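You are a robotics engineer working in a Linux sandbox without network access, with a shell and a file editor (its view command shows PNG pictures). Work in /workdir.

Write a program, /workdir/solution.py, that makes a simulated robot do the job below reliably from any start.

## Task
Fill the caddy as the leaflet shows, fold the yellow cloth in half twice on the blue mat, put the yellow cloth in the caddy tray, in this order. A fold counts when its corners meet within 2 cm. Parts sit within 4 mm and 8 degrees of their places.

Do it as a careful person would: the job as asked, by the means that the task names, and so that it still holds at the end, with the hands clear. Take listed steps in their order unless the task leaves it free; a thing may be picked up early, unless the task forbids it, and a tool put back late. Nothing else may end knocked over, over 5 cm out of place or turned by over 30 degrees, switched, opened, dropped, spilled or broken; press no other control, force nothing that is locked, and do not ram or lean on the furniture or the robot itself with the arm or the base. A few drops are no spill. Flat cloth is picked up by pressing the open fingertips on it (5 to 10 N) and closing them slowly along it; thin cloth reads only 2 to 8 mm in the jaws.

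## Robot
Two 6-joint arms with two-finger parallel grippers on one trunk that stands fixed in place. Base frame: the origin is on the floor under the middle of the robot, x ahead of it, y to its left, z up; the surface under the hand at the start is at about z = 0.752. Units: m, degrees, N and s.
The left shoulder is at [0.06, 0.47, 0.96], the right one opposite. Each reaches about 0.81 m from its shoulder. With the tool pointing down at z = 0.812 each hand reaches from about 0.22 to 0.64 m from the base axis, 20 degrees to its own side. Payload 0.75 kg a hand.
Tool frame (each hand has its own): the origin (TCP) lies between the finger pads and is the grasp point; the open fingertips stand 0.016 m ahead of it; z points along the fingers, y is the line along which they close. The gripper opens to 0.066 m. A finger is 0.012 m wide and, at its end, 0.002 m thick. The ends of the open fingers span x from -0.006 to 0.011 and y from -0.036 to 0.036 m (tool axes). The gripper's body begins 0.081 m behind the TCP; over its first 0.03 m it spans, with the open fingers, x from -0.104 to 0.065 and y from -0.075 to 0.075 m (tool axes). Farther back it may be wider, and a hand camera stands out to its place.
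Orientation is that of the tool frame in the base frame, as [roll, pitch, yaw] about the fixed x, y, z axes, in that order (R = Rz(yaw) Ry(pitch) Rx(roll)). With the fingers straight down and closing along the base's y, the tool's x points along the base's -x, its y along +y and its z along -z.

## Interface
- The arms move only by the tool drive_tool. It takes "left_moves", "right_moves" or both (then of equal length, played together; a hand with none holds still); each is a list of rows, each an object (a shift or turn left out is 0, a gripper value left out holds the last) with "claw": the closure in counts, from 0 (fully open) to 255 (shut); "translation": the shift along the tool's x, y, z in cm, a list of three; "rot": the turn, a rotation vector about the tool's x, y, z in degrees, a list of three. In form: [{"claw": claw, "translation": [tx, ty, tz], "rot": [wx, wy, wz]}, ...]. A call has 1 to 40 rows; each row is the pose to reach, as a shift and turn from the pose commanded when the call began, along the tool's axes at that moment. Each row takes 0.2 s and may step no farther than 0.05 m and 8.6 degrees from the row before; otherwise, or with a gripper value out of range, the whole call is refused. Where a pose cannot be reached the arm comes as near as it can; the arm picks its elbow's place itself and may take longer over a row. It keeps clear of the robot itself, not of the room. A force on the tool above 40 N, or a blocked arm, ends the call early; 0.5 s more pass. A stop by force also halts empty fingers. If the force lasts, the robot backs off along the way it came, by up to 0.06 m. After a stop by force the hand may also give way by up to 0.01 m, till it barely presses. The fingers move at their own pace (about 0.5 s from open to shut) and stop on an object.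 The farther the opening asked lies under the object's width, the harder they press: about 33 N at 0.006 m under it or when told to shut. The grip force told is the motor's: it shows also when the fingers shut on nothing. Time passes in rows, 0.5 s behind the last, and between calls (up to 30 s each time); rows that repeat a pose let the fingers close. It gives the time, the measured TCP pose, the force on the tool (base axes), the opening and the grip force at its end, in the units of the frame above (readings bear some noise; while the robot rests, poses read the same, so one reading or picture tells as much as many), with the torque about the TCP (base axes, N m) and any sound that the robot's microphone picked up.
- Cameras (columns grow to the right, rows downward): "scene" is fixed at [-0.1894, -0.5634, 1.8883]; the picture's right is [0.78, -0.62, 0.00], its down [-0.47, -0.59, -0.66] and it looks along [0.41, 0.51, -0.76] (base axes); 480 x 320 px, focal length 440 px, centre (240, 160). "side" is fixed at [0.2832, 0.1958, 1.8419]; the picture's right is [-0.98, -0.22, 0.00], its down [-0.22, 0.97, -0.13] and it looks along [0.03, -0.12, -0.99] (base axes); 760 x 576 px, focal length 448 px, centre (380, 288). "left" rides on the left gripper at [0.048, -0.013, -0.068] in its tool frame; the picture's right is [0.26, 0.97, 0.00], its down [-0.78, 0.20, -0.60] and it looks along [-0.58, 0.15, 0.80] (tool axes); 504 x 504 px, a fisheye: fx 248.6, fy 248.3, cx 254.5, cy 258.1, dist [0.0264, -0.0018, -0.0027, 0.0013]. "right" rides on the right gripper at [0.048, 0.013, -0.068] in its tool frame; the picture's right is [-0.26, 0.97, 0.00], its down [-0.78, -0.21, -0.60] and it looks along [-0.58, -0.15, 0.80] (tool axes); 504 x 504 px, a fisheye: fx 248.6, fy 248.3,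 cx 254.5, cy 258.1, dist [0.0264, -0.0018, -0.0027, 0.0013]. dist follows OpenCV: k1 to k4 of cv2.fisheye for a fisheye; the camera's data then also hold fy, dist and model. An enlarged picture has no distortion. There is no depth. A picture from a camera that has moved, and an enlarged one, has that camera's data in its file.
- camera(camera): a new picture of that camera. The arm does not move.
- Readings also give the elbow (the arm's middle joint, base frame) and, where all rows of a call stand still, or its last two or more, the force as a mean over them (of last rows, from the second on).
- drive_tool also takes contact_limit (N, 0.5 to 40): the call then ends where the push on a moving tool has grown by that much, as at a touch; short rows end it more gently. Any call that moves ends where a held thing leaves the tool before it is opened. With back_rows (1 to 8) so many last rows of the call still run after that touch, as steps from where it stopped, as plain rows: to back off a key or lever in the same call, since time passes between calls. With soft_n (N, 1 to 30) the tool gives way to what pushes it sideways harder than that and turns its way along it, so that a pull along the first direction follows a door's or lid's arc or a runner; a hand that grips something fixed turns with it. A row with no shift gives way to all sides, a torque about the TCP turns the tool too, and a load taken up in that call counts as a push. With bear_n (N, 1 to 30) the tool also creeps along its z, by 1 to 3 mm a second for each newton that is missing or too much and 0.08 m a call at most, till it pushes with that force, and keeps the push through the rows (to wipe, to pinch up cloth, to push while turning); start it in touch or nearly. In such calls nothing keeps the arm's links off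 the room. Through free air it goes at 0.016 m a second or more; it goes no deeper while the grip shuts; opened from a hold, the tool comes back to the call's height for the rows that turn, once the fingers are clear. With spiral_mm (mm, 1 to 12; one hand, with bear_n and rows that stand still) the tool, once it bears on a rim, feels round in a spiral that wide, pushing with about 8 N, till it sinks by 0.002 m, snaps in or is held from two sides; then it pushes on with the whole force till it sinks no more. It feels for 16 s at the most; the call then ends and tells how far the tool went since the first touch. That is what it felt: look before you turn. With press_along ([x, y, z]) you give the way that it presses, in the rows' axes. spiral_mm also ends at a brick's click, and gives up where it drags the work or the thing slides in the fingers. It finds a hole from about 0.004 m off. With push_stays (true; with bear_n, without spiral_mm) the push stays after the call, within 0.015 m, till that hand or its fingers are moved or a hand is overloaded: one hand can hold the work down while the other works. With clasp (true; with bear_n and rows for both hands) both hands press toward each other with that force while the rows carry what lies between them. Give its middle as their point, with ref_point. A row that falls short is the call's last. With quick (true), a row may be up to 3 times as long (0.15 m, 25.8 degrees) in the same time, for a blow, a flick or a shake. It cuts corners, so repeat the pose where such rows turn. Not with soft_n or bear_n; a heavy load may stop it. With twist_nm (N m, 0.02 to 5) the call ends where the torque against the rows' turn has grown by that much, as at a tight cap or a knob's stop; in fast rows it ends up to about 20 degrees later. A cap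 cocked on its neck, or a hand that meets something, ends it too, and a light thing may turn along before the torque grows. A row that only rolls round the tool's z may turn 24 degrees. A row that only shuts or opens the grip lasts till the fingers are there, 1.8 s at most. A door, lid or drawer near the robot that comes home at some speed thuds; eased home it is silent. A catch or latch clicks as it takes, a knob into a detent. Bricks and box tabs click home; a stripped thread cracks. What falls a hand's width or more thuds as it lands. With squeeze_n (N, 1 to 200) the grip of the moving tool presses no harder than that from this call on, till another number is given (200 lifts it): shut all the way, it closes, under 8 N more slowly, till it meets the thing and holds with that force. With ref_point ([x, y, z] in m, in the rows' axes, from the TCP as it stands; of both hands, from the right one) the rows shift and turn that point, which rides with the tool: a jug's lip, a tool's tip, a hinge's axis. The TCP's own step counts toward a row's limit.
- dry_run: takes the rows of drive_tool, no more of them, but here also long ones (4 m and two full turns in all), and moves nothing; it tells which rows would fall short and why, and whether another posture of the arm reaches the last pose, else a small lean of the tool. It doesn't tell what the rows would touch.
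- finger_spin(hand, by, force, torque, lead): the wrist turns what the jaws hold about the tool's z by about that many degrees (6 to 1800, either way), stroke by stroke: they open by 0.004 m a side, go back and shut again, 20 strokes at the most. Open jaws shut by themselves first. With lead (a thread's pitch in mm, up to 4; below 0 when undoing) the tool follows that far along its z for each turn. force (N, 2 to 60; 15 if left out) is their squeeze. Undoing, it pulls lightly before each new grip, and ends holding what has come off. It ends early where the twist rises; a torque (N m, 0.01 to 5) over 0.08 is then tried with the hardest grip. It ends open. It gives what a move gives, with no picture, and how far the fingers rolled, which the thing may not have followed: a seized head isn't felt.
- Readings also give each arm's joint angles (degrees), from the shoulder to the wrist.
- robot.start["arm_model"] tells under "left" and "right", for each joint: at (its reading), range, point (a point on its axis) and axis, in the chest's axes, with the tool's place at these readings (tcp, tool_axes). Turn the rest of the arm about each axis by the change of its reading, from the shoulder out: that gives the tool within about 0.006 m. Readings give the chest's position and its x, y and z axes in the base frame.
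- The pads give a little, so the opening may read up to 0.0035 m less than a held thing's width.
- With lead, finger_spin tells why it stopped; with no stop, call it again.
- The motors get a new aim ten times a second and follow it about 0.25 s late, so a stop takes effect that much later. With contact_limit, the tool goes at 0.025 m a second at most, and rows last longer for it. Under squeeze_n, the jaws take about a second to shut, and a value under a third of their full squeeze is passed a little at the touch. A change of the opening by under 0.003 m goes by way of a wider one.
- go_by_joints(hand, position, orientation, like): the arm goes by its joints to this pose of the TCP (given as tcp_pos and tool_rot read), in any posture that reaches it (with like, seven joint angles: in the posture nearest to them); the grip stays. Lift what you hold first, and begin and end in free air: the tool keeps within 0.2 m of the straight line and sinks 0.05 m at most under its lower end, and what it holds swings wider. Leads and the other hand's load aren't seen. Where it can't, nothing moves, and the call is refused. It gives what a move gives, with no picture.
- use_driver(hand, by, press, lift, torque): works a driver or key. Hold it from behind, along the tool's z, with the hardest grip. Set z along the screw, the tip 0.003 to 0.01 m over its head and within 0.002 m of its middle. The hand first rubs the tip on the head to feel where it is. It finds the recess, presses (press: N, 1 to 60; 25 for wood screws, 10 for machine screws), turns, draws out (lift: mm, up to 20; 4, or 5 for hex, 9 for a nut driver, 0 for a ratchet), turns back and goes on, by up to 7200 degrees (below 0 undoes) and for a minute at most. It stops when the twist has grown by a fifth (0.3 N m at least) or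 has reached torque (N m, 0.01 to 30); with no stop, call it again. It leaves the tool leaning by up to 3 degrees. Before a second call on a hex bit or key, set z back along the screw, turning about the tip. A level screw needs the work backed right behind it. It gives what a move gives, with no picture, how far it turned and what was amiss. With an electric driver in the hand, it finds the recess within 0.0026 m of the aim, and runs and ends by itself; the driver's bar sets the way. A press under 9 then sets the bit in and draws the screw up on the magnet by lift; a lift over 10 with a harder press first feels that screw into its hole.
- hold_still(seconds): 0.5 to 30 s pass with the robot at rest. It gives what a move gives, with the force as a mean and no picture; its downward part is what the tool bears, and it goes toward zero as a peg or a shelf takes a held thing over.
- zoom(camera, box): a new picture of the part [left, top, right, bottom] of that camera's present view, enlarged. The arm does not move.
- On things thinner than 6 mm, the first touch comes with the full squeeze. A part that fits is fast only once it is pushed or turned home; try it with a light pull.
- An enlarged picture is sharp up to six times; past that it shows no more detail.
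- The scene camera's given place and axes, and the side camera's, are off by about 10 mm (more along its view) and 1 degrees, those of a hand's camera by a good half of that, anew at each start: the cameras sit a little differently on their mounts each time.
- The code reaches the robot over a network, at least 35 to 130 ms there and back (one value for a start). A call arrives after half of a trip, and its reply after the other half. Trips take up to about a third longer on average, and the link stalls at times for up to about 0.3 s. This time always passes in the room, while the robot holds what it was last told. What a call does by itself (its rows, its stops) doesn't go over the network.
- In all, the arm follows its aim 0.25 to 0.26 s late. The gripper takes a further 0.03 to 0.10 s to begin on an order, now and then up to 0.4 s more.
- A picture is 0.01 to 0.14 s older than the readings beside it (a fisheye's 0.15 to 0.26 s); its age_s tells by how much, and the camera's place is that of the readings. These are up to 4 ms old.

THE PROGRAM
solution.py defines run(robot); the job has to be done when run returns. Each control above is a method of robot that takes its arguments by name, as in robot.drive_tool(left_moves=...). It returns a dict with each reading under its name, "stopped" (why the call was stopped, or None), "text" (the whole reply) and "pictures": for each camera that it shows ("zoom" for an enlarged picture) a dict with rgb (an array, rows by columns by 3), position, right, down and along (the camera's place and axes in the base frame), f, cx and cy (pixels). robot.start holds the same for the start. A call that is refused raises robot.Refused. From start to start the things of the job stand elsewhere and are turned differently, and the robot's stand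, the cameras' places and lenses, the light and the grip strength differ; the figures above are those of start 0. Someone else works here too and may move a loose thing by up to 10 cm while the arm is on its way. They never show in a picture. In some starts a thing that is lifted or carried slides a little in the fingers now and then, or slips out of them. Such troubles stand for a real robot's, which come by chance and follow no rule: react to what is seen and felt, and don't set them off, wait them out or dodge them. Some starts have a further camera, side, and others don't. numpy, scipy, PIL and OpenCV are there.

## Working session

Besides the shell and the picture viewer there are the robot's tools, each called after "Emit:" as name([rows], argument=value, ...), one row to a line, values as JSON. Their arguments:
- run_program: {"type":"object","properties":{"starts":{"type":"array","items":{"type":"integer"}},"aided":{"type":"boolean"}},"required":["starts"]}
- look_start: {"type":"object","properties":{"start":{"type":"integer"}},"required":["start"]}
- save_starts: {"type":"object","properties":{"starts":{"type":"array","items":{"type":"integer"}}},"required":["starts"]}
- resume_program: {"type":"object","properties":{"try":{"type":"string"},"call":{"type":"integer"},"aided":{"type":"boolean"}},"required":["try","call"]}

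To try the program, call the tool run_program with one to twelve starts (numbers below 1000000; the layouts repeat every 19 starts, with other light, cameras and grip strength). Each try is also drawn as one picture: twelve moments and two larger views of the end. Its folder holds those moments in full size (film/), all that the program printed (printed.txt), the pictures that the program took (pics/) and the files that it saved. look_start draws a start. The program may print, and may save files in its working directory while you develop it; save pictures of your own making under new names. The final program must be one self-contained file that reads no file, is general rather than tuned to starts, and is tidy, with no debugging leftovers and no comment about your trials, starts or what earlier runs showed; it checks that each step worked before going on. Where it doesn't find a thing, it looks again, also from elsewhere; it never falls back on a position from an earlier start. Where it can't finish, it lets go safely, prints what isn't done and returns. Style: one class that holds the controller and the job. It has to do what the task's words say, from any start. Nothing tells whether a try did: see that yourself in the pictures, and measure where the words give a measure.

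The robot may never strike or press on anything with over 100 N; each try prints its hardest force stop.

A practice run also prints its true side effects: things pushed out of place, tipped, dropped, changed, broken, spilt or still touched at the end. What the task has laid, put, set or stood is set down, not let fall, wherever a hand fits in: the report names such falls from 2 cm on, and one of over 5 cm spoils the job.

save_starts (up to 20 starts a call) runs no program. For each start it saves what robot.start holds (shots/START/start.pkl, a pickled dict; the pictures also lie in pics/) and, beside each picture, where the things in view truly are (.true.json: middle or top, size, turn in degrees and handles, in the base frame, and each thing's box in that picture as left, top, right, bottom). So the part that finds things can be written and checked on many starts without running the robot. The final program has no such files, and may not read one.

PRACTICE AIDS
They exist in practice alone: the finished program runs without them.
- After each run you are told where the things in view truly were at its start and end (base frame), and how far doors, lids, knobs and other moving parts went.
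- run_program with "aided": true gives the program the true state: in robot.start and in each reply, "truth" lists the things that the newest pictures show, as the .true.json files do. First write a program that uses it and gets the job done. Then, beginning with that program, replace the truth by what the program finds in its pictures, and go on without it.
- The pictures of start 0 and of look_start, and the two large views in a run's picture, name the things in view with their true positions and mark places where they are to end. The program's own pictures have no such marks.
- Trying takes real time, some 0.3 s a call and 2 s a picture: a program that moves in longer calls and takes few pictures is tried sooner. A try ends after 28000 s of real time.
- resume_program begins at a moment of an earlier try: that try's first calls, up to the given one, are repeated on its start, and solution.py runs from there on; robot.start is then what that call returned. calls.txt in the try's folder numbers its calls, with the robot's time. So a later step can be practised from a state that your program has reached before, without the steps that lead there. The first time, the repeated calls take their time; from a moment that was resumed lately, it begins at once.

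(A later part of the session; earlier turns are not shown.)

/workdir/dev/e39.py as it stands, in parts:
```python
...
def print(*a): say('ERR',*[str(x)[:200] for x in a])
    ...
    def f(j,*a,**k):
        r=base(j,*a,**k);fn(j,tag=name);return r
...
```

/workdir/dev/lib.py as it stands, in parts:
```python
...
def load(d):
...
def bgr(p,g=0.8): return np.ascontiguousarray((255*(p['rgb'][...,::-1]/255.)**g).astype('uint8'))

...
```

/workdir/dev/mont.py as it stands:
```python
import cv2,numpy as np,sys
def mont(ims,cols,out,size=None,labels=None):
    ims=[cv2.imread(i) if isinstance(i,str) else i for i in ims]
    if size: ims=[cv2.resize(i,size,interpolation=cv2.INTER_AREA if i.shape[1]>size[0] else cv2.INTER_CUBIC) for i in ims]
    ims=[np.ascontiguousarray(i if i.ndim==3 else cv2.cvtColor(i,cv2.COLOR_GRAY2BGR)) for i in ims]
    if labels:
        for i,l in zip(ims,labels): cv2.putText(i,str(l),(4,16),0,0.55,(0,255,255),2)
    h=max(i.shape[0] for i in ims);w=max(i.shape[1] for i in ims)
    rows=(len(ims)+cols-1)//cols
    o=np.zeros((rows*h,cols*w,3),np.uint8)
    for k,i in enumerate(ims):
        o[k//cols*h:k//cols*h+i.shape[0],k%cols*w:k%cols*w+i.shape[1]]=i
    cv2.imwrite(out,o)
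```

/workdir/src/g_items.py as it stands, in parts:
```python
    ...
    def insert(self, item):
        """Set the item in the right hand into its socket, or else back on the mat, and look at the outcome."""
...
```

```bash
cd /workdir && for s in 290 291 289 293 294; do echo "== $s"; awk '/VARIANT/{f=1} f' runs/049_start$s/out.txt | grep -v "peek\|shots\|  look\|^TIP\|  cloth\|stopped\|^REL _held\|^  File\|^    " | awk '/fold_once -> \(True/{f=1} f||/VARIANT/' | cut -c1-130 | head -62; done
```

```text
== 290
VARIANT 290 stack 0.0034 bias 0.0025 stow 0.027
 532.2 fold_once -> (True, [([-141, 212], 100), ([-155, -75], 119)], 'held', [102, 94], [0.4, 0.5]) p11
SHAPE True [288.0, 144.0, 300.0, 141.0] 6.6 [-79.0, 65.0]
REL one L (11,2,1) R (0,6,7)
SEEN l [6, -3] 2
 546.0 even_corner left -> 10 p15
REL one L (11,2,1) R (0,6,7)
SEEN r [0, 4] 1
 552.6 even_corner right -> 7 p17
 552.6 even_strip -> True p17
 573.7 scoop left -> (True, [-89.0, -81.0], 88, 'tilt', 12, 0.0024, 32.7, 'slip', [1, -2, -2, -1, 0, -1], (0.027, 0.0034)) p19
REL _grip L (11,2,1) R (-12,13,11)
REL _side L (10,2,1) R (-9,8,-16)
BARED 0.00
 589.9 fold_again -> True p23
REL fold_again (11,3,0) (2,-10,7) (8,-6,11) max 17
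SHAPE True [142.0, 150.0, 148.0, 142.0] 7.9 [-76.0, 139.0]
REL raw (11,3,0) (2,-10,7) (8,-6,11) max 17
SEEN l [7, 11] 3
 616.1 scoop left -> (True, [-81.0, 64.0], 89, 'tilt', 12, 0.0043, 33.3, 'slip', [-1, -1, -2, 0, -2, -2], (0.027, 0.006)) p28
REL _grip (11,2,0) (1,-10,7) (6,-8,12) max 17
REL draw_folded (10,2,2) (-1,-25,3) (3,-25,10) max 29
 622.5 draw_in -> [0.0, 5.0] p30
SHAPE True [156.0, 145.0, 154.0, 144.0] 5.5 [-64.0, 26.0]
REL raw (10,2,2) (-1,-25,3) (3,-25,10) max 29
SEEN l [3, 26] 3
 639.7 stroke left -> [1, 17] p34
REL raw (11,6,0) (0,-10,4) (2,-9,10) max 20
SEEN l [-1, 14] 2
 645.3 even_corner left -> 13 p36
 647.9 even_square -> (True, np.False_, [11.0, 11.0]) p38
 653.1 locate_caddy -> ([-37.4, -309.2, 750.0], np.float64(0.07)) p39
 670.2 scoop right -> (True, [-72.0, -40.0], 86, 'tilt', 13, 0.0035, 33.2, 'slip', [-2, 0, -7, -7, -7, -6], (0.027, 0.006)) p40
REL _grip (10,3,0) (-2,-19,4) (1,-18,9) max 25
REL draw_folded (10,0,2) (-2,-20,5) (1,-19,10) max 23
 680.1 stow -> None p42
SHAPE True [151.0, 145.0, 149.0, 146.0] 4.5 [-60.0, -317.0]
REL raw (10,0,2) (-2,-20,5) (1,-19,10) max 23
SEEN r [0, 17] 2
 694.3 stroke right -> [3, 4] p46
REL raw (10,1,2) (-2,-20,4) (2,-17,10) max 24
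SEEN r [1, 16] 2
 696.9 even_corner right -> 16 p48
 699.5 even_square -> (True, np.False_, [3.0, 14.0]) p50
REL end (10,1,2) (-2,-20,4) (2,-17,10) max 24
== 291
VARIANT 291 stack 0.004 bias 0.0025 stow 0.027
 516.6 fold_once -> (True, [([-132, 226], 111), ([-152, -54], 116)], 'held', [102, 92], [0.5, 0.3]) p12
SHAPE True [300.0, 144.0, 300.0, 135.0] 7.6 [-74.0, 79.0]
REL one L (9,0,18) R (-8,-1,16)
SEEN l [8, -2] 4
 537.7 stroke left -> [-8, 2] p16
REL one L (7,2,13) R (-8,-1,15)
SEEN l [6, 0] 0
 540.3 even_corner left -> 7 p18
REL one L (7,2,13) R (-8,-1,15)
SEEN r [0, 0] 1
 558.6 stroke right -> [3, 11] p20
REL one L (6,1,13) R (-8,4,13)
SEEN r [-1, 5] 1
 576.8 stroke right -> [4, 6] p22
REL one L (6,1,13) R (-8,5,10)
SEEN r [-1, 6] 2
 582.1 even_corner right -> 6 p24
 582.1 even_strip -> True p24
 603.3 scoop left -> (True, [-91.0, -68.0], 83, 'tilt', 12, 0.002, 33.2, 'slip', [2, -6, -4, -2, -3, -10], (0.027, 0.004)) p26
REL _grip L (6,1,13) R (-9,5,12)
REL _side L (6,1,13) R (17,9,-17)
BARED 0.00
 618.7 fold_again -> True p30
REL fold_again (6,2,13) (29,-36,3) (5,-19,19) max 46
SHAPE True [150.0, 148.0, 147.0, 140.0] 6.5 [-74.0, 154.0]
REL raw (6,2,13) (29,-36,3) (5,-19,19) max 46
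SEEN l [3, 19] 2
 642.4 scoop left -> (True, [-79.0, 78.0], 89, 'tilt', 11, 0.0041, 32.8, 'slip', [0, -1, -2, -3, -3, -5], (0.027, 0.006)) p35
REL _grip (6,2,12) (26,-29,3) (5,-20,21) max 39
REL draw_folded (5,-1,14) (23,-32,2) (8,-35,24) max 43
 648.6 draw_in -> [0.0, 4.0] p37
SHAPE True [155.0, 148.0, 148.0, 142.0] 9.1 [-61.0, 32.0]
REL raw (5,-1,14) (23,-32,2) (8,-35,24) max 43
SEEN l [6, 31] 2
 665.8 stroke left -> [-1, 23] p41
REL raw (5,6,11) (19,-17,3) (0,-6,20) max 28
SEEN l [-4, 7] 0
 680.1 stroke left -> [7, -7] p43
REL raw (4,7,4) (-3,-4,0) (1,-9,18) max 21
SEEN l [-2, 8] 1
 690.1 stroke left -> [7, -6] p45
REL raw (4,7,4) (-4,-5,1) (1,-10,15) max 20
SEEN l [0, 10] 1
 692.7 even_corner left -> 10 p47
 695.0 even_square -> (True, np.False_, [5.0, -0.0]) p49
 700.1 locate_caddy -> ([-38.1, -309.3, 750.0], np.float64(0.0)) p50
 716.1 scoop right -> (True, [-70.0, -34.0], 85, 'tilt', 12, 0.0102, 33.2, 'slip', [1, 1, -5, -8, -9, -8], (0.027, 0.006)) p51
REL _grip (4,7,4) (-5,-4,1) (1,-11,15) max 21
REL draw_folded (2,5,4) (-6,-9,1) (0,-16,14) max 23
 726.1 stow -> None p53
SHAPE True [151.0, 148.0, 147.0, 141.0] 8.7 [-66.0, -305.0]
REL raw (2,5,4) (-6,-9,1) (0,-16,14) max 23
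SEEN r [-3, 14] 1
 740.0 stroke right -> [10, 0] p57
REL raw (2,5,4) (-2,-8,3) (6,-15,15) max 23
SEEN r [1, 13] 1
 742.6 even_corner right -> 12 p59
 745.1 even_square -> (True, np.False_, [3.0, 4.0]) p61
REL end (2,5,4) (-2,-8,3) (6,-15,15) max 23
== 289
VARIANT 289 stack 0.004 bias 0.001 stow 0.027
 654.9 fold_once -> (True, [([-150, 188], 103), ([-139, -101], 104)], 'held', [101, 112], [0.3, 0.3]) p26
SHAPE True [288.0, 136.0, 309.0, 139.0] 10.1 [-80.0, 48.0]
REL one L (-5,0,6) R (-3,10,5)
SEEN l [0, 0] 2
 668.5 even_corner left -> 7 p30
REL one L (-5,0,6) R (-3,10,5)
SEEN r [-2, 10] 14
 688.2 stroke right -> [6, -4] p32
REL one L (-6,0,6) R (-1,7,3)
SEEN r [-2, 7] 13
 693.9 even_corner right -> 10 p34
 693.9 even_strip -> True p34
 714.5 scoop left -> (True, [-76.0, -104.0], 88, 'tilt', 18, 0.0016, 33.3, 'slip', [2, 6, 2, 0, -1, -3], (0.027, 0.004)) p36
REL _grip L (-6,0,6) R (-2,8,7)
 719.2 fold_again -> False p38
REL fold_again L (-6,0,6) R (-8,8,3)
SHAPE True [278.0, 130.0, 312.0, 143.0] 12.0 [-82.0, 50.0]
REL one L (-6,0,6) R (-8,8,3)
SEEN l [0, 0] 2
 724.8 even_corner left -> 8 p42
REL one L (-6,0,6) R (-8,8,3)
SEEN r [-3, 8] 13
 731.1 even_corner right -> 11 p44
 731.1 even_strip -> True p44
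 752.1 scoop left -> (True, [-73.0, -96.0], 83, 'tilt', 23, 0.0024, 32.7, 'slip', [0, 3, 3, 1, -1, -2], (0.028, 0.0045000000000000
REL _grip L (-6,0,6) R (-4,11,3)
REL _side L (-6,0,6) R (9,17,3)
BARED 0.00
 767.8 fold_again -> True p50
REL fold_again (-7,1,2) (-11,-5,8) (-8,-17,13) max 22
SHAPE True [138.0, 147.0, 135.0, 150.0] 10.1 [-84.0, 124.0]
REL raw (-7,1,2) (-11,-5,8) (-8,-17,13) max 22
SEEN l [2, 16] 3
 792.4 scoop left -> (True, [-82.0, 47.0], 97, 'tilt', 11, 0.0036, 7.9, 'slip', [0, -1, -2, -1, -2, -2], (0.027, 0.006)) p55
REL _grip (-8,1,3) (-12,-8,9) (-9,-24,11) max 27
REL draw_folded (-7,1,3) (-10,-10,10) (-8,-25,10) max 28
 798.7 draw_in -> [2.0, 0.0] p57
SHAPE True [153.0, 140.0, 140.0, 148.0] 13.5 [-66.0, 25.0]
REL raw (-7,1,3) (-10,-10,10) (-8,-25,10) max 28
SEEN l [1, 25] 1
 816.6 stroke left -> [3, 21] p61
REL raw (-5,12,3) (-10,7,4) (-9,-5,8) max 18
SEEN l [4, 15] 1
 822.0 even_corner left -> 15 p63
 830.1 stroke left -> [0, 2] p65
REL raw (-5,12,3) (-10,7,4) (-11,-6,8) max 19
SEEN l [3, 16] 0
 845.5 stroke left -> [6, 3] p67
REL raw (-2,13,3) (-8,9,3) (-9,-3,9) max 18
SEEN l [5, 14] 1
 851.0 even_corner left -> 14 p69
 863.2 stroke left -> [-2, 39] p71
 863.2 even_square -> (False, np.True_, [20.0, 44.0]) p71
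 874.2 scoop left -> (True, [-133.0, 59.0], 39, 'tilt', 2, 0.0027, 6.9, 'slip', [17], (0.035,)) p71
 883.2 fetch -> None p71
Traceback (most recent call last):
TimeoutError

== 293
VARIANT 293 stack 0.004 bias 0.001 stow 0.024
 548.4 fold_once -> (True, [([-134, 215], 99), ([-146, -69], 119)], 'held', [105, 95], [0.4, 0.5]) p12
SHAPE True [284.0, 135.0, 288.0, 143.0] 12.3 [-72.0, 69.0]
REL one L (10,4,0) R (2,5,9)
SEEN l [8, -4] 4
 571.4 stroke left -> [-9, -6] p16
REL one L (11,2,0) R (1,5,8)
SEEN l [6, -4] 1
 574.0 even_corner left -> 9 p18
REL one L (11,2,0) R (1,5,8)
SEEN r [2, 6] 1
 580.4 even_corner right -> 8 p20
 580.4 even_strip -> True p20
 601.8 scoop left -> (True, [-80.0, -75.0], 88, 'tilt', 15, 0.0025, 26.2, 'slip', [0, 3, -4, 2, 1, -1], (0.027, 0.004)) p22
REL _grip L (11,2,0) R (-12,13,4)
REL _side L (11,2,0) R (-1,9,-14)
BARED 0.00
 618.5 fold_again -> True p26
REL fold_again (13,3,0) (-3,-13,6) (7,-7,13) max 23
SHAPE True [140.0, 146.0, 146.0, 145.0] 10.5 [-71.0, 142.0]
REL raw (13,3,0) (-3,-13,6) (7,-7,13) max 23
SEEN l [4, 9] 0
 641.5 scoop left -> (True, [-74.0, 69.0], 89, 'tilt', 11, 0.0065, 17.0, 'slip', [0, -1, -1, -1, -2, -2], (0.024, 0.006)) p31
REL _grip (13,4,0) (-3,-12,7) (4,-9,13) max 23
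REL draw_folded (7,6,0) (-3,-19,3) (4,-17,11) max 27
 652.9 draw_in -> [0.0, 7.0] p33
SHAPE True [156.0, 146.0, 146.0, 135.0] 7.3 [-62.0, 19.0]
REL raw (7,6,0) (-3,-19,3) (4,-17,11) max 27
SEEN l [3, 22] 1
 669.9 stroke left -> [0, 12] p37
REL raw (7,7,0) (-4,-17,3) (1,-10,9) max 26
SEEN l [0, 18] 0
 675.6 even_corner left -> 17 p39
 677.9 even_square -> (True, np.False_, [1.0, 18.0]) p41
 683.3 locate_caddy -> ([-37.1, -308.4, 750.0], np.float64(-0.13)) p42
 701.6 scoop right -> (True, [-68.0, -54.0], 88, 'tilt', 12, 0.0038, 33.3, 'slip', [2, -1, -2, -3, -2, -2], (0.024, 0.006)) p43
REL _grip (7,5,0) (-2,-20,4) (3,-19,10) max 26
REL draw_folded (5,2,0) (-1,-25,3) (4,-25,10) max 28
 711.4 stow -> None p45
SHAPE True [158.0, 140.0, 162.0, 143.0] 5.8 [-70.0, -320.0]
REL raw (5,2,0) (-1,-25,3) (4,-25,10) max 28
SEEN r [2, 27] 0
 725.5 stroke right -> [0, 15] p49
REL raw (6,2,0) (-1,-25,3) (3,-19,10) max 28
SEEN r [2, 21] 2
 737.7 stroke right -> [1, 9] p51
REL raw (6,3,0) (-2,-23,4) (3,-17,10) max 27
SEEN r [2, 20] 2
 740.5 even_corner right -> 20 p53
 740.5 even_square -> (False, np.False_, [1.0, 18.0]) p53
 749.7 scoop right -> (True, [-110.0, -343.0], 122, 'tilt', 3, 0.0023, 12.1, 'slip', [11], (0.035,)) p53
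 759.2 fetch -> None p53
 778.8 scoop left -> (True, [-74.0, 102.0], -90, 'tilt', 2, 0.0024, 33.5, 'slip', [8], (0.024,)) p55
 786.3 hanging_length -> 331 p56
 807.4 scoop right -> (True, [-160.0, -68.0], 66, 'tilt', 2, 0.0018, 17.4, 'slip', [4], (0.024,)) p58
 816.0 stretch -> (306, 305) p58
Traceback (most recent call last):
TimeoutError

== 294
VARIANT 294 stack 0.0034 bias 0.0025 stow 0.024
 575.1 fold_once -> (True, [([-155, 198], 104), ([-150, -90], 104)], 'held', [95, 102], [0.4, 0.3]) p17
SHAPE True [289.0, 130.0, 295.0, 144.0] 7.5 [-84.0, 57.0]
REL one L (1,1,4) R (2,6,9)
SEEN l [0, 0] 0
 588.8 even_corner left -> 4 p21
REL one L (1,1,4) R (2,6,9)
SEEN r [1, 2] 3
 595.0 even_corner right -> 5 p23
 595.0 even_strip -> True p23
 617.6 scoop left -> (True, [-84.0, -92.0], 90, 'tilt', 19, 0.0027, 27.1, 'slip', [3, 1, 0, 0, -4, -4], (0.027, 0.0034)) p25
REL _grip L (0,0,5) R (-6,12,11)
REL _side L (0,0,5) R (28,13,-21)
BARED 0.00
 632.3 fold_again -> True p29
REL fold_again (1,1,6) (32,-46,2) (4,-16,16) max 56
SHAPE True [147.0, 148.0, 132.0, 143.0] 11.7 [-82.0, 132.0]
REL raw (1,1,6) (32,-46,2) (4,-16,16) max 56
SEEN l [7, 15] 3
 657.2 scoop left -> (True, [-83.0, 54.0], 91, 'tilt', 11, 0.0057, 5.2, 'slip', [-2, -5, -2, 0, -2, -3], (0.024, 0.006)) p34
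REL _grip (1,1,6) (31,-47,4) (-5,-26,14) max 56
REL draw_folded (2,0,4) (34,-52,2) (-6,-39,4) max 62
 663.0 draw_in -> [0.0, 2.0] p36
SHAPE True [156.0, 124.0, 158.0, 144.0] 13.3 [-81.0, 23.0]
REL raw (2,0,4) (34,-52,2) (-6,-39,4) max 62
SEEN l [-6, 36] 1
 681.9 stroke left -> [8, 31] p40
REL raw (7,12,5) (38,-47,2) (-8,-7,2) max 66
SEEN l [-5, 16] 2
 701.0 stroke left -> [8, 2] p42
REL raw (8,11,5) (39,-47,2) (-4,-7,2) max 65
SEEN l [-2, 16] 2
 706.5 even_corner left -> 16 p44
 708.9 even_square -> (True, np.False_, [6.0, 8.0]) p46
 713.9 locate_caddy -> ([-37.1, -309.6, 750.0], np.float64(0.01)) p47
 729.2 scoop right -> (True, [-74.0, -40.0], 93, 'tilt', 12, 0.0044, 26.9, 'slip', [-1, 0, -5, -4, -6, -6], (0.024, 0.006)) p48
REL _grip (5,10,5) (40,-47,2) (-6,-15,3) max 67
REL draw_folded (5,5,5) (37,-54,2) (-8,-22,2) max 67
 738.8 stow -> None p50
SHAPE True [161.0, 144.0, 146.0, 140.0] 12.4 [-67.0, -319.0]
REL raw (5,5,5) (37,-54,2) (-8,-22,2) max 67
SEEN r [-6, 25] 2
 752.0 stroke right -> [9, 10] p54
REL raw (9,10,4) (42,-49,2) (-1,-13,2) max 67
SEEN r [1, 20] 1
 754.8 even_corner right -> 20 p56
 754.8 even_square -> (False, np.False_, [6.0, 8.0]) p56
 763.6 scoop right -> (True, [-101.0, -376.0], 115, 'tilt', 1, 0.0026, 26.7, 'slip', [20], (0.035,)) p56
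 773.3 fetch -> None p56
 793.1 scoop left -> (True, [-23.0, -29.0], 126, 'tilt', 13, 0.0028, 7.5, 'slip', [3], (0.024,)) p58
 800.1 hanging_length -> 330 p59
 821.4 scoop right -> (True, [-113.0, -69.0], 77, 'tilt', 2, 0.0021, 22.6, 'slip', [3], (0.024,)) p61
 829.5 stretch -> (305, 303) p61
Traceback (most recent call last):
TimeoutError
```

```bash
cd /workdir && head -48 runs/049_start295/out.txt | grep -v "  look" | cut -c1-200; sed -n 120,376p src/g_items.py
```

```text
  19.5 locate_caddy -> ([-36.7, -308.9, 750.0], np.float64(-0.12)) p5
  24.5 survey -> None p6
  24.5 next_step mist bottle -> ('left', [-140.0, -90.0, 752.0], 'from', [-66.0, 47.0, 752.0], 'up') p6
  40.6 pick left mist bottle -> (True, [-67.0, 49.0, 809.0], -45, [-0.6, -0.0, 57.4], 0.031) p8
  43.4 check_grasp left mist bottle -> sc 1.00 gap 31.0 foot [-0.3  0.1 56.8] tilt [0.2 0.2] err [-0.3  0.5  0.5] T1 p9
  52.1 let_go left mist bottle -> [-138.9, -90.1, 752.5] p9
  52.1 next_step mist bottle -> ('right', [64.0, -233.0, 754.0], 'from', [-140.0, -90.0, 752.0], 'up') p9
  72.0 pick right mist bottle -> (True, [-140.0, -90.0, 811.0], 60, [0.5, -0.0, 58.9], 0.0306) p11
  75.7 check_grasp right mist bottle -> sc 1.10 gap 30.6 foot [-0.8 -0.4 58.6] tilt [0.4 0.3] err [0.4 0.8 0.4] T1 p12
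  79.0 check_grasp right mist bottle -> sc 1.09 gap 30.6 foot [-0.6 -0.4 58.4] tilt [0.4 0.4] err [0.2 1.3 0.7] T0 p13
  90.2 enter_socket mist bottle -> (True, [-0.2, -0.9, 0.5]) p13
  94.2 let_go right mist bottle -> [63.3, -233.8, 754.5] p13
  94.2 in_socket mist bottle -> True p14
  94.2 insert mist bottle -> (True, 0.67, [63.6, -232.7, 754.0]) p14
  94.2 next_step dusting brush -> ('left', [-140.0, -90.0, 752.0], 'from', [-47.0, 240.0, 750.0], 'up') p14
 108.7 pick left dusting brush -> (True, [-49.0, 238.0, 803.0], -15, [-2.9, -0.0, 53.2], 0.023) p16
 113.3 check_grasp left dusting brush -> sc 1.02 gap 23.0 foot [-1.9  0.1 52.4] tilt [0.3 0.2] err [0.  0.2 1.6] T1 p17
 122.0 let_go left dusting brush -> [-139.2, -90.8, 753.2] p17
 122.0 next_step dusting brush -> ('right', [63.0, -276.0, 754.0], 'from', [-140.0, -90.0, 752.0], 'up') p17
 142.6 pick right dusting brush -> (True, [-139.0, -92.0, 805.0], 60, [-1.5, 0.0, 53.3], 0.0225) p19
 146.2 check_grasp right dusting brush -> sc 0.91 gap 22.5 foot [-2.2 -0.2 52.7] tilt [ 0.5 -0.1] err [0.3 1.8 0.4] T0 p20
 149.0 check_grasp right dusting brush -> sc 0.98 gap 22.5 foot [-2.  -0.2 52.7] tilt [ 0.5 -0.2] err [ 0.2  2.3 -0.1] T0 p21
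 159.8 enter_socket dusting brush -> (True, [-0.0, 0.6, 0.1]) p21
 163.7 let_go right dusting brush -> [62.7, -274.5, 754.1] p21
 163.7 in_socket dusting brush -> True p22
 163.7 insert dusting brush -> (True, 0.63, [62.9, -275.1, 754.0]) p22
 163.7 next_step swab box -> ('left', [-140.0, -90.0, 752.0], 'from', [-134.0, 115.0, 752.0], 'up') p22
 177.7 pick left swab box -> (True, [-134.0, 114.0, 812.0], -8, [-0.9, 0.0, 60.3], 0.0243) p24
 183.0 check_grasp left swab box -> sc 1.12 gap 24.3 foot [-1.3  0.8 62.6] tilt [-1.5 -0.2] err [-0.1 -1.4 -2.4] T1 p25
 192.0 let_go left swab box -> [-140.1, -88.5, 750.2] p25
 192.0 next_step swab box -> ('right', [63.0, -316.0, 754.0], 'from', [-140.0, -90.0, 752.0], 'up') p25
 206.1 pick right swab box -> (True, [-142.0, -89.0, 811.0], -270, [-2.2, -0.0, 58.8], 0.0246) p27
 210.0 check_grasp right swab box -> sc 0.67 gap 24.6 foot [-28.5  -2.3  88.9] tilt [25.7  0.5] err [  1.1  10.2 -35. ] T3 p28
 213.8 check_grasp right swab box -> sc 0.75 gap 24.6 foot [-36.8  -3.3 119.3] tilt [26.2  0.6] err [  2.1 -13.  -66.4] T26 p29
 213.8 enter_socket swab box -> (False, [-0.0, 0.6, 0.1]) p29
ERR the swab box cannot be set down
 220.3 let_go right swab box -> [64.1, -321.9, 781.7] p29
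 223.7 give_up_item right swab box -> None p29
 230.5 survey -> None p31
 230.5 next_step swab box -> (None, None, 'from', [61.0, -338.0, 763.0], 'LYING') p31
 252.0 survey -> None p36
 252.0 next_step swab box -> (None, None, 'from', [56.0, -327.0, 763.0], 'LYING') p36
 274.5 survey -> None p41
 274.5 next_step swab box -> (None, None, 'from', [146.0, -326.0, 763.0], 'LYING') p41
 297.2 survey -> None p46
        spots = spots[np.abs(spots).max(1) < MAT_HALF - 0.035]
        room = np.linalg.norm(spots[:, None] - np.r_[self.obstacles(item), self.heap][:, :2], axis=-1).min(1)
        far = np.max([np.linalg.norm(spots - self.shoulder(hand)[:2], axis=1) for hand in hands], 0)
        wide = 0.07 if is_upright(self.seen.get(item.name, self.caddy)) else 0.11
        return spots[np.argmin(far + 5 * np.maximum(wide - room, 0))]

    def next_step(self, item):
        """The hand that is to move an item next, and where to."""
        pose, yaw = self.seen[item.name], heading(self.caddy[1][:, 0])
        relay = standing(self.free_spot(item), yaw, MAT_TOP)
        nearest = sorted(HANDS, key=lambda hand: np.linalg.norm(pose[0] - self.shoulder(hand)))
        stands = [(hand, turned(relay, turn)) for turn in (0, 45, 22, 68)[:4 if item.square else 1] for hand in nearest]
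        lays = [(hand, lying(item, relay[0], turn, MAT_TOP, 0.05)) for hand in nearest for turn in (50, -50, 80, -80, 110, -110, 20, -20)]
        for hand, goal in [("right", self.socket(item))] + stands if is_upright(pose) else stands + lays:
            if self.plan_grasp(hand, item, goal) and (is_upright(goal) or any(self.plan_grasp(h, item, to, goal) for h, to in stands)):
                return hand, goal
        return None, None

    # Moving items

    def aim_at(self, hand, item, goal):
        """Go over an item and look at it closely, following it if it has been moved; tells if it is there."""
        for _ in range(3):
            pose, plan = self.seen[item.name], self.plan_grasp(hand, item, goal)
            if plan is None:
                return False
            middle = pose[0] + 0.55 * item.height * pose[1][:, 2]
            if is_upright(pose):
                self.travel(hand, raised(plan[0], item.height - item.grip + TIP_AHEAD + 0.012), gap=plan[1], rest=2)
                picture = self.look(hand)
            else:
                picture = self.look_at(hand, middle[:2], 0.22)
            self.note_items(picture)
            if np.linalg.norm(self.seen[item.name][0] - pose[0]) < 0.006:
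                score, pose = fit_resting(self.close_up(hand, middle, 0.06), item, [self.seen[item.name]])
                self.seen[item.name] = pose
                if score < 0.36:
                    del self.seen[item.name]
                return score >= 0.36
        return False

    def pick(self, hand, item, goal):
        """Take an item; tells if it is held."""
        self.make_room(hand)
        upright = is_upright(self.seen[item.name])
        plan = self.aim_at(hand, item, goal) and is_upright(self.seen[item.name]) == upright and self.plan_grasp(hand, item, goal)
        if not plan:
            return False
        hold, gap, grasp = plan
        pose = self.seen.pop(item.name)
        above = raised(hold, item.height - item.grip + TIP_AHEAD + 0.008 if is_upright(pose) else 0.04)
        self.travel(hand, above, gap=gap, rest=1)
        self.settle({hand: above}, 0.002)
        self.follow({hand: [hold]}, pace=0.015, rest=1)
        self.settle({hand: hold}, tries=2)
        if np.linalg.norm(self.pose(hand)[0] - hold[0]) > 0.012:
            self.balked.append(hold[0] - WRIST_BEHIND * hold[1][:, 2])
        else:
            self.jaws([hand], 0, rows=5)
            self.jaws([hand], 0, rows=2)
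        if abs(self.gap(hand) - item.width) > 0.006:
            self.let_go(hand, item)
            return False
        self.grasp = compose(inverse(self.pose(hand)), pose)[0] * [1, 0, 1], grasp[1]
        return True

    def let_go(self, hand, item):
        """Open the fingers and lift them clear of an item."""
        self.jaws([hand], max(2 * item.radius + 0.008, self.gap(hand) + 0.004), rows=4)
        position, axes = self.pose(hand)
        self.grasp, height = None, item.height - item.grip + TIP_AHEAD + 0.012
        for back in (0, 0.02, 0.04):
            end = position + height * UP - at(back * along(self.outward(hand, position)), 0), axes
            if self.reaches(hand, end, 0.597):
                break
        self.follow({hand: [(position + height * 0.7 * UP, axes), end]}, pace=0.015, rest=1)

    def check_grasp(self, hand, item):
        """Measure how an item sits in the fingers; gives the picture, or None if the item is gone."""
        if self.gap(hand) < 0.005:
            return None
        foot, axes = compose(self.pose(hand), self.grasp)
        picture = self.close_up(hand, foot + 0.5 * item.grip * axes[:, 2], 0.06)
        if self.grasp[1][0, 2] < 0.6:
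            self.last_fit = picture, fit_held(picture, item, self.grasp)
            self.grasp = self.last_fit[1][1]
        picture["known"] = [(item, compose(picture["tool"], self.grasp))] + [(other, self.socket(other)) for other in self.placed]
        return picture

    def carried_room(self, item, pose, points):
        """The room round the hand and the item in it, which may slide some way down."""
        foot, axes = compose(pose, self.grasp)
        spine = foot + np.linspace(0, item.height, 5)[:, None] * axes[:, 2]
        high = points[points[:, 2] > spine[:, 2].min() - 0.03]
        beside = np.linalg.norm(high[:, None, :2] - spine[:, :2], axis=-1).min(initial=1) - item.radius * (1.4 if item.square else 1)
        return min(beside, hand_distance(points, pose, item.width))

    def bring(self, hand, item, end):
        """Carry the held item to a pose of the tool, low over the table and round what stands there."""
        start, points = self.pose(hand), np.r_[self.obstacles(item, caddy=False), self.heap]
        low = start[0][2] + 0.018 + 0.02 * (ground(start[0], self.caddy) == SOCKET_FLOOR)
        bends = (start[0] + end[0])[:2] / 2 + disc(0.27, 0.03)
        bends = bends[(bends[:, 0] > min(start[0][0], -0.17)) & (bends[:, 0] < 0.15) & (bends[:, 1] < max(start[0][1], 0.4))]
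        lengths = sum(np.linalg.norm(bends - pose[0][:2], axis=1) ** 1.05 for pose in (start, end))
        for z in (max(low, end[0][2]), start[0][2] + 0.15):
            first, last = (at(start[0], z), start[1]), (at(end[0], z), end[1])
            least = min(0.015, *(self.carried_room(item, pose, points) - 0.0015 for pose in (first, last)))
            for bend in bends[np.argsort(lengths)[:120]]:
                way = [first, (at(bend, z), start[1]), last]
                if all(self.reaches(hand, pose, 0.597) for pose in way) and all(
                        self.carried_room(item, pose, points) > least
                        for pose in self.spaced({hand: way}, 0.012)[hand] if pose[0][2] > z - 0.002):
                    with suppress(RuntimeError):
                        return self.follow({hand: way + [end]}, pace=0.025, rest=2)
        return self.follow({hand: [raised(start, 0.02), end]}, pace=0.02, rest=2)

    def hold_for(self, hand, item, goal):
        """The tool's pose that stands the held item upright at a goal, with the hand's present heading."""
        yaw = heading(compose(self.pose(hand), self.grasp)[1][:, 0])
        yaw -= wrap(yaw - heading(goal[1][:, 0]), 90) * item.square
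        return compose(standing(goal[0], yaw, goal[0][2]), inverse(self.grasp))

    def put_down(self, hand, item, goal):
        """Set the held item down on the mat."""
        if not is_upright(goal) and compose(self.pose(hand), self.grasp)[1][2, 0] < 0:
            goal = goal[0], goal[1] * [-1, -1, 1]
        hold = self.best_hold(hand, item, goal, self.grasp, item.width + 0.008, 0.02)[0]
        if hold is None:
            raise RuntimeError(f"the {item.name} cannot be set down")
        if not is_upright(compose(self.pose(hand), self.grasp)):
            self.follow({hand: [raised(self.pose(hand), 0.06)]}, pace=0.02)
        self.bring(hand, item, raised(hold, 0.018 + 0.02 * (abs(self.grasp[1][0, 2]) > 0.6)))
        if is_upright(goal) and self.check_grasp(hand, item):
            hold = self.hold_for(hand, item, goal)
        if self.gap(hand) < 0.005:
            return
        self.follow({hand: [raised(hold, 0.005)]}, pace=0.008, rest=1)
        self.settle({hand: raised(hold, 0.005)}, 0.002, 2)
        self.drive({hand: self.joint_path(hand, [raised(hold, height) for height in (0.003, 0.001, 0, 0, 0)])},
                   pushes=[0, 0, 0.5, 1, 1])
        self.seen[item.name] = goal
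        self.let_go(hand, item)

    def enter_socket(self, item):
        """Carry the item in the right hand over the tray to its socket and lower it in; tells if it went to the bottom."""
        hand, depth = "right", BAR_TOP - SOCKET_FLOOR
        hold = self.best_hold(hand, item, self.socket(item), self.grasp, item.width + 0.008)[0]
        if hold is None:
            return False
        self.bring(hand, item, (hold[0] + (depth + 0.011) * UP - 0.07 * self.caddy[1][:, 0], hold[1]))
        for nudge in [None, 0, 0] + [0.0018 * along(yaw) for yaw in (0, 120, 240, 60, 180, 300)]:
            if np.ndim(nudge) == 0:
                picture = self.check_grasp(hand, item)
                if picture is None or caddy_moved(picture, self.caddy):
                    return False
                score, pose = fit_caddy(picture, [self.caddy], 0.006, 0.08)
                self.caddy_score = score
                if score > 0.3:
                    self.caddy = pose
                elif score < 0.2 and contour(picture, CADDY, pose)[3].sum() > 0.1:
                    return False
            hold = self.hold_for(hand, item, self.socket(item))
            if not self.reaches(hand, raised(hold, depth + 0.008), 0.598) or hand_distance(self.obstacles(item), hold, item.width) < 0:
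                return False
            if nudge is None:
                self.follow({hand: [(at(self.pose(hand)[0], hold[0][2] + depth + 0.009), hold[1]), raised(hold, depth + 0.008)]}, pace=0.02, rest=2)
                continue
            aim = hold[0] + at(nudge * np.ones(2), 0), hold[1]
            self.follow({hand: [raised(aim, depth + 0.004)]}, pace=0.008, rest=1)
            self.settle({hand: raised(aim, depth + 0.003)}, 0.0008)
            self.follow({hand: [raised(aim, depth - 0.01)]}, pace=0.003, rest=2)
            if self.pose(hand)[0][2] - hold[0][2] < depth - 0.006:
                self.follow({hand: [hold]}, pace=0.006, rest=1)
                self.drive({hand: self.joint_path(hand, [hold] * 3)}, pushes=[1, 2, 2])
                self.seat_miss = self.pose(hand)[0] - hold[0]
                if np.linalg.norm(self.pose(hand)[0] - hold[0]) < 0.008:
                    return True
                self.follow({hand: [raised(self.pose(hand), depth + 0.012)]}, pace=0.008, rest=1)
                return False
            self.follow({hand: [raised(aim, depth + 0.004)]}, pace=0.008, rest=2)
        return False

    def insert(self, item):
        """Set the item in the right hand into its socket, or else back on the mat, and look at the outcome."""
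        hand = "right"
        if self.enter_socket(item):
            self.let_go(hand, item)
            picture = self.close_up(hand, self.socket(item)[0] + 0.6 * item.height * UP, 0.06)
            if self.in_socket(picture, item) and not caddy_moved(picture, self.caddy):
                return True
        elif self.gap(hand) > 0.005:
            self.put_down(hand, item, standing(self.free_spot(item), heading(self.caddy[1][:, 0]), MAT_TOP))
        return self.in_socket(self.locate_caddy(), item)

    def give_up_item(self, hand, item):
        """Set down what a hand still holds, on the mat or else right where it is, and take the hand back."""
        if self.grasp is not None and self.gap(hand) > 0.005:
            try:
                self.put_down(hand, item, standing(self.free_spot(item, [hand]), 0, MAT_TOP))
            except (RuntimeError, self.robot.Refused):
                foot = compose(self.pose(hand), self.grasp)[0]
                with suppress(RuntimeError):
                    self.follow({hand: [raised(self.pose(hand), ground(foot, self.caddy) - foot[2])]}, pace=0.008, rest=2)
                    self.let_go(hand, item)
        self.park(hand)

    def place(self, item):
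        """Bring an item into its socket; the left hand passes it on by way of the mat."""
        hand, self.balked = "left", []
        for _ in range(14):
            self.grasp = None
            if item.name not in self.seen:
                self.survey([item], self.pose(hand)[0])
            hand, goal = self.next_step(item)
            if hand is None:
                del self.seen[item.name]
                hand = "left"
                continue
            try:
                if not self.pick(hand, item, goal):
                    continue
                if goal[0][2] != SOCKET_FLOOR:
                    self.put_down(hand, item, goal)
                elif self.insert(item):
                    return self.placed.append(item)
            except (RuntimeError, self.robot.Refused) as trouble:
                print(trouble)
                self.give_up_item(hand, item)
        raise RuntimeError(f"the {item.name} could not be put into its socket")

    def seen_in_socket(self, item):
        """Whether a close look from one of several sides shows an item in its socket."""
        socket = self.socket(item)[0]
        for yaw in (0, 40, -30):
            self.look_at("right", socket[:2] - 0.01 * along(yaw), 0.27, yaw)
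            if self.in_socket(self.close_up("right", socket + 0.6 * item.height * UP, 0.06), item):
                return True
        return False

    def items_in_place(self):
        """The items that a new look shows in their sockets."""
        self.locate_caddy()
        picture = self.look_at("right", self.socket(ITEMS[2])[0][:2] - [0.03, 0], 0.3, 0)
        return [item for item in ITEMS if self.in_socket(picture, item) or self.seen_in_socket(item)]

    def fill_caddy(self):
        """Bring the items into their sockets in the leaflet's order, until a last look shows all of them there."""
        self.locate_caddy()
        self.survey(ITEMS)
        for _ in range(3):
            for item in ITEMS:
                if item not in self.placed:
                    self.place(item)
            self.placed = self.items_in_place()
            if len(self.placed) == len(ITEMS):
                return
        raise RuntimeError("not all items stay in their sockets")
```

```bash
cd /workdir; cat dev/d4.py; python3 dev/d4.py 049 pre
```

```text
from lib import *
import re
ims=[];lab=[]
for d in sorted(glob.glob(f'runs/{int(sys.argv[1]):03d}_*')):
    T=open(d+'/out.txt').read();M=list(re.finditer(r'peek %s -> 0 p(\d+)'%sys.argv[2],T))
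    if not M: continue
    L=pickle.load(open(d+'/log.pkl','rb'))
    for m in M:
        p=L['pics'][int(m[1])];ims.append(bgr(p,0.7));lab.append('%s %.1f'%(d[-3:],1000*p['gap']))
mont(ims,5,'v/a.png',size=(300,300),labels=lab)
```

View /workdir/v/a.png

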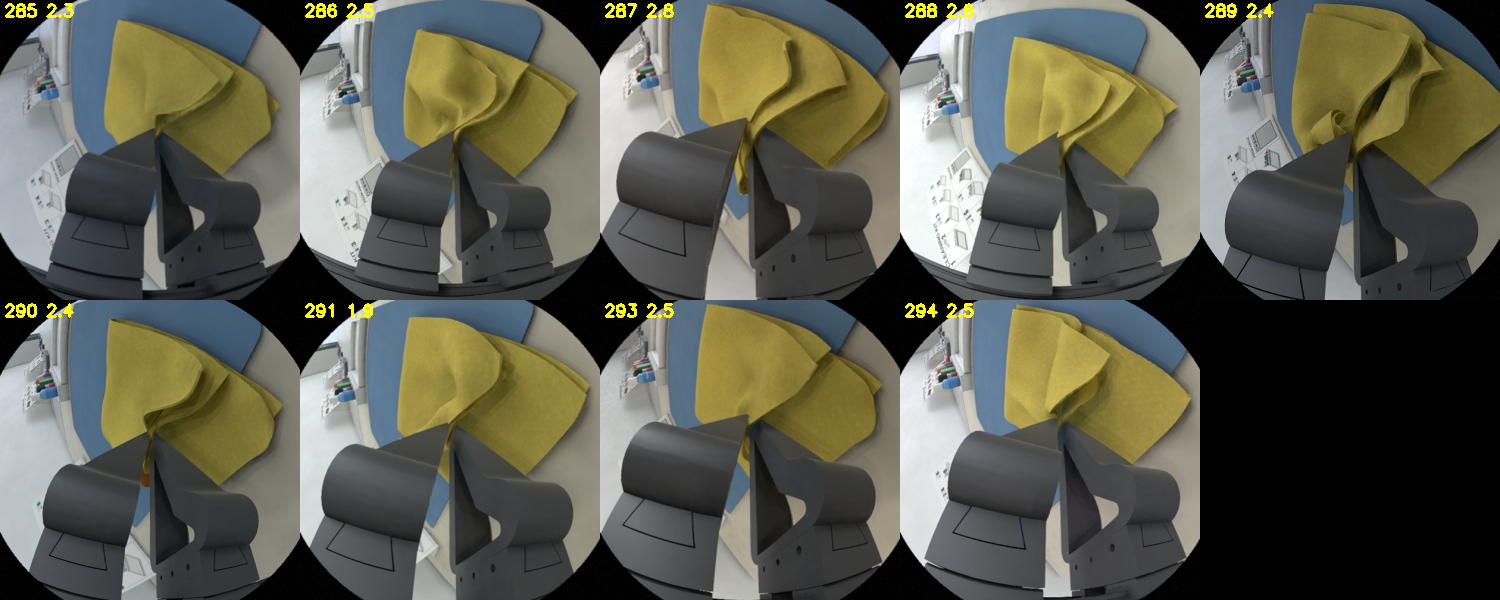

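```bash
cd /workdir && python3 dev/d4.py 049 whole2 && cp v/a.png v/w2.png && python3 - <<'E'
import sys;sys.path.insert(0,'dev')
from lib import *
import glob
fs=sorted(glob.glob('runs/049_start295/pics/*'));print(len(fs),[f.split('/')[-1] for f in fs[52:64]])
L=pickle.load(open('runs/049_start295/log.pkl','rb'))
mont([bgr(L['pics'][n],0.8) for n in (27,28,29,30,69,80)],3,'v/b.png',size=(400,400),labels=list('abcdef'))
E
```

```text
178 ['121_zoom.json', '121_zoom.png', '124_left.json', '124_left.png', '125_zoom.json', '125_zoom.png', '134_zoom.json', '134_zoom.png', '143_right.json', '143_right.png', '144_zoom.json', '144_zoom.png']
```

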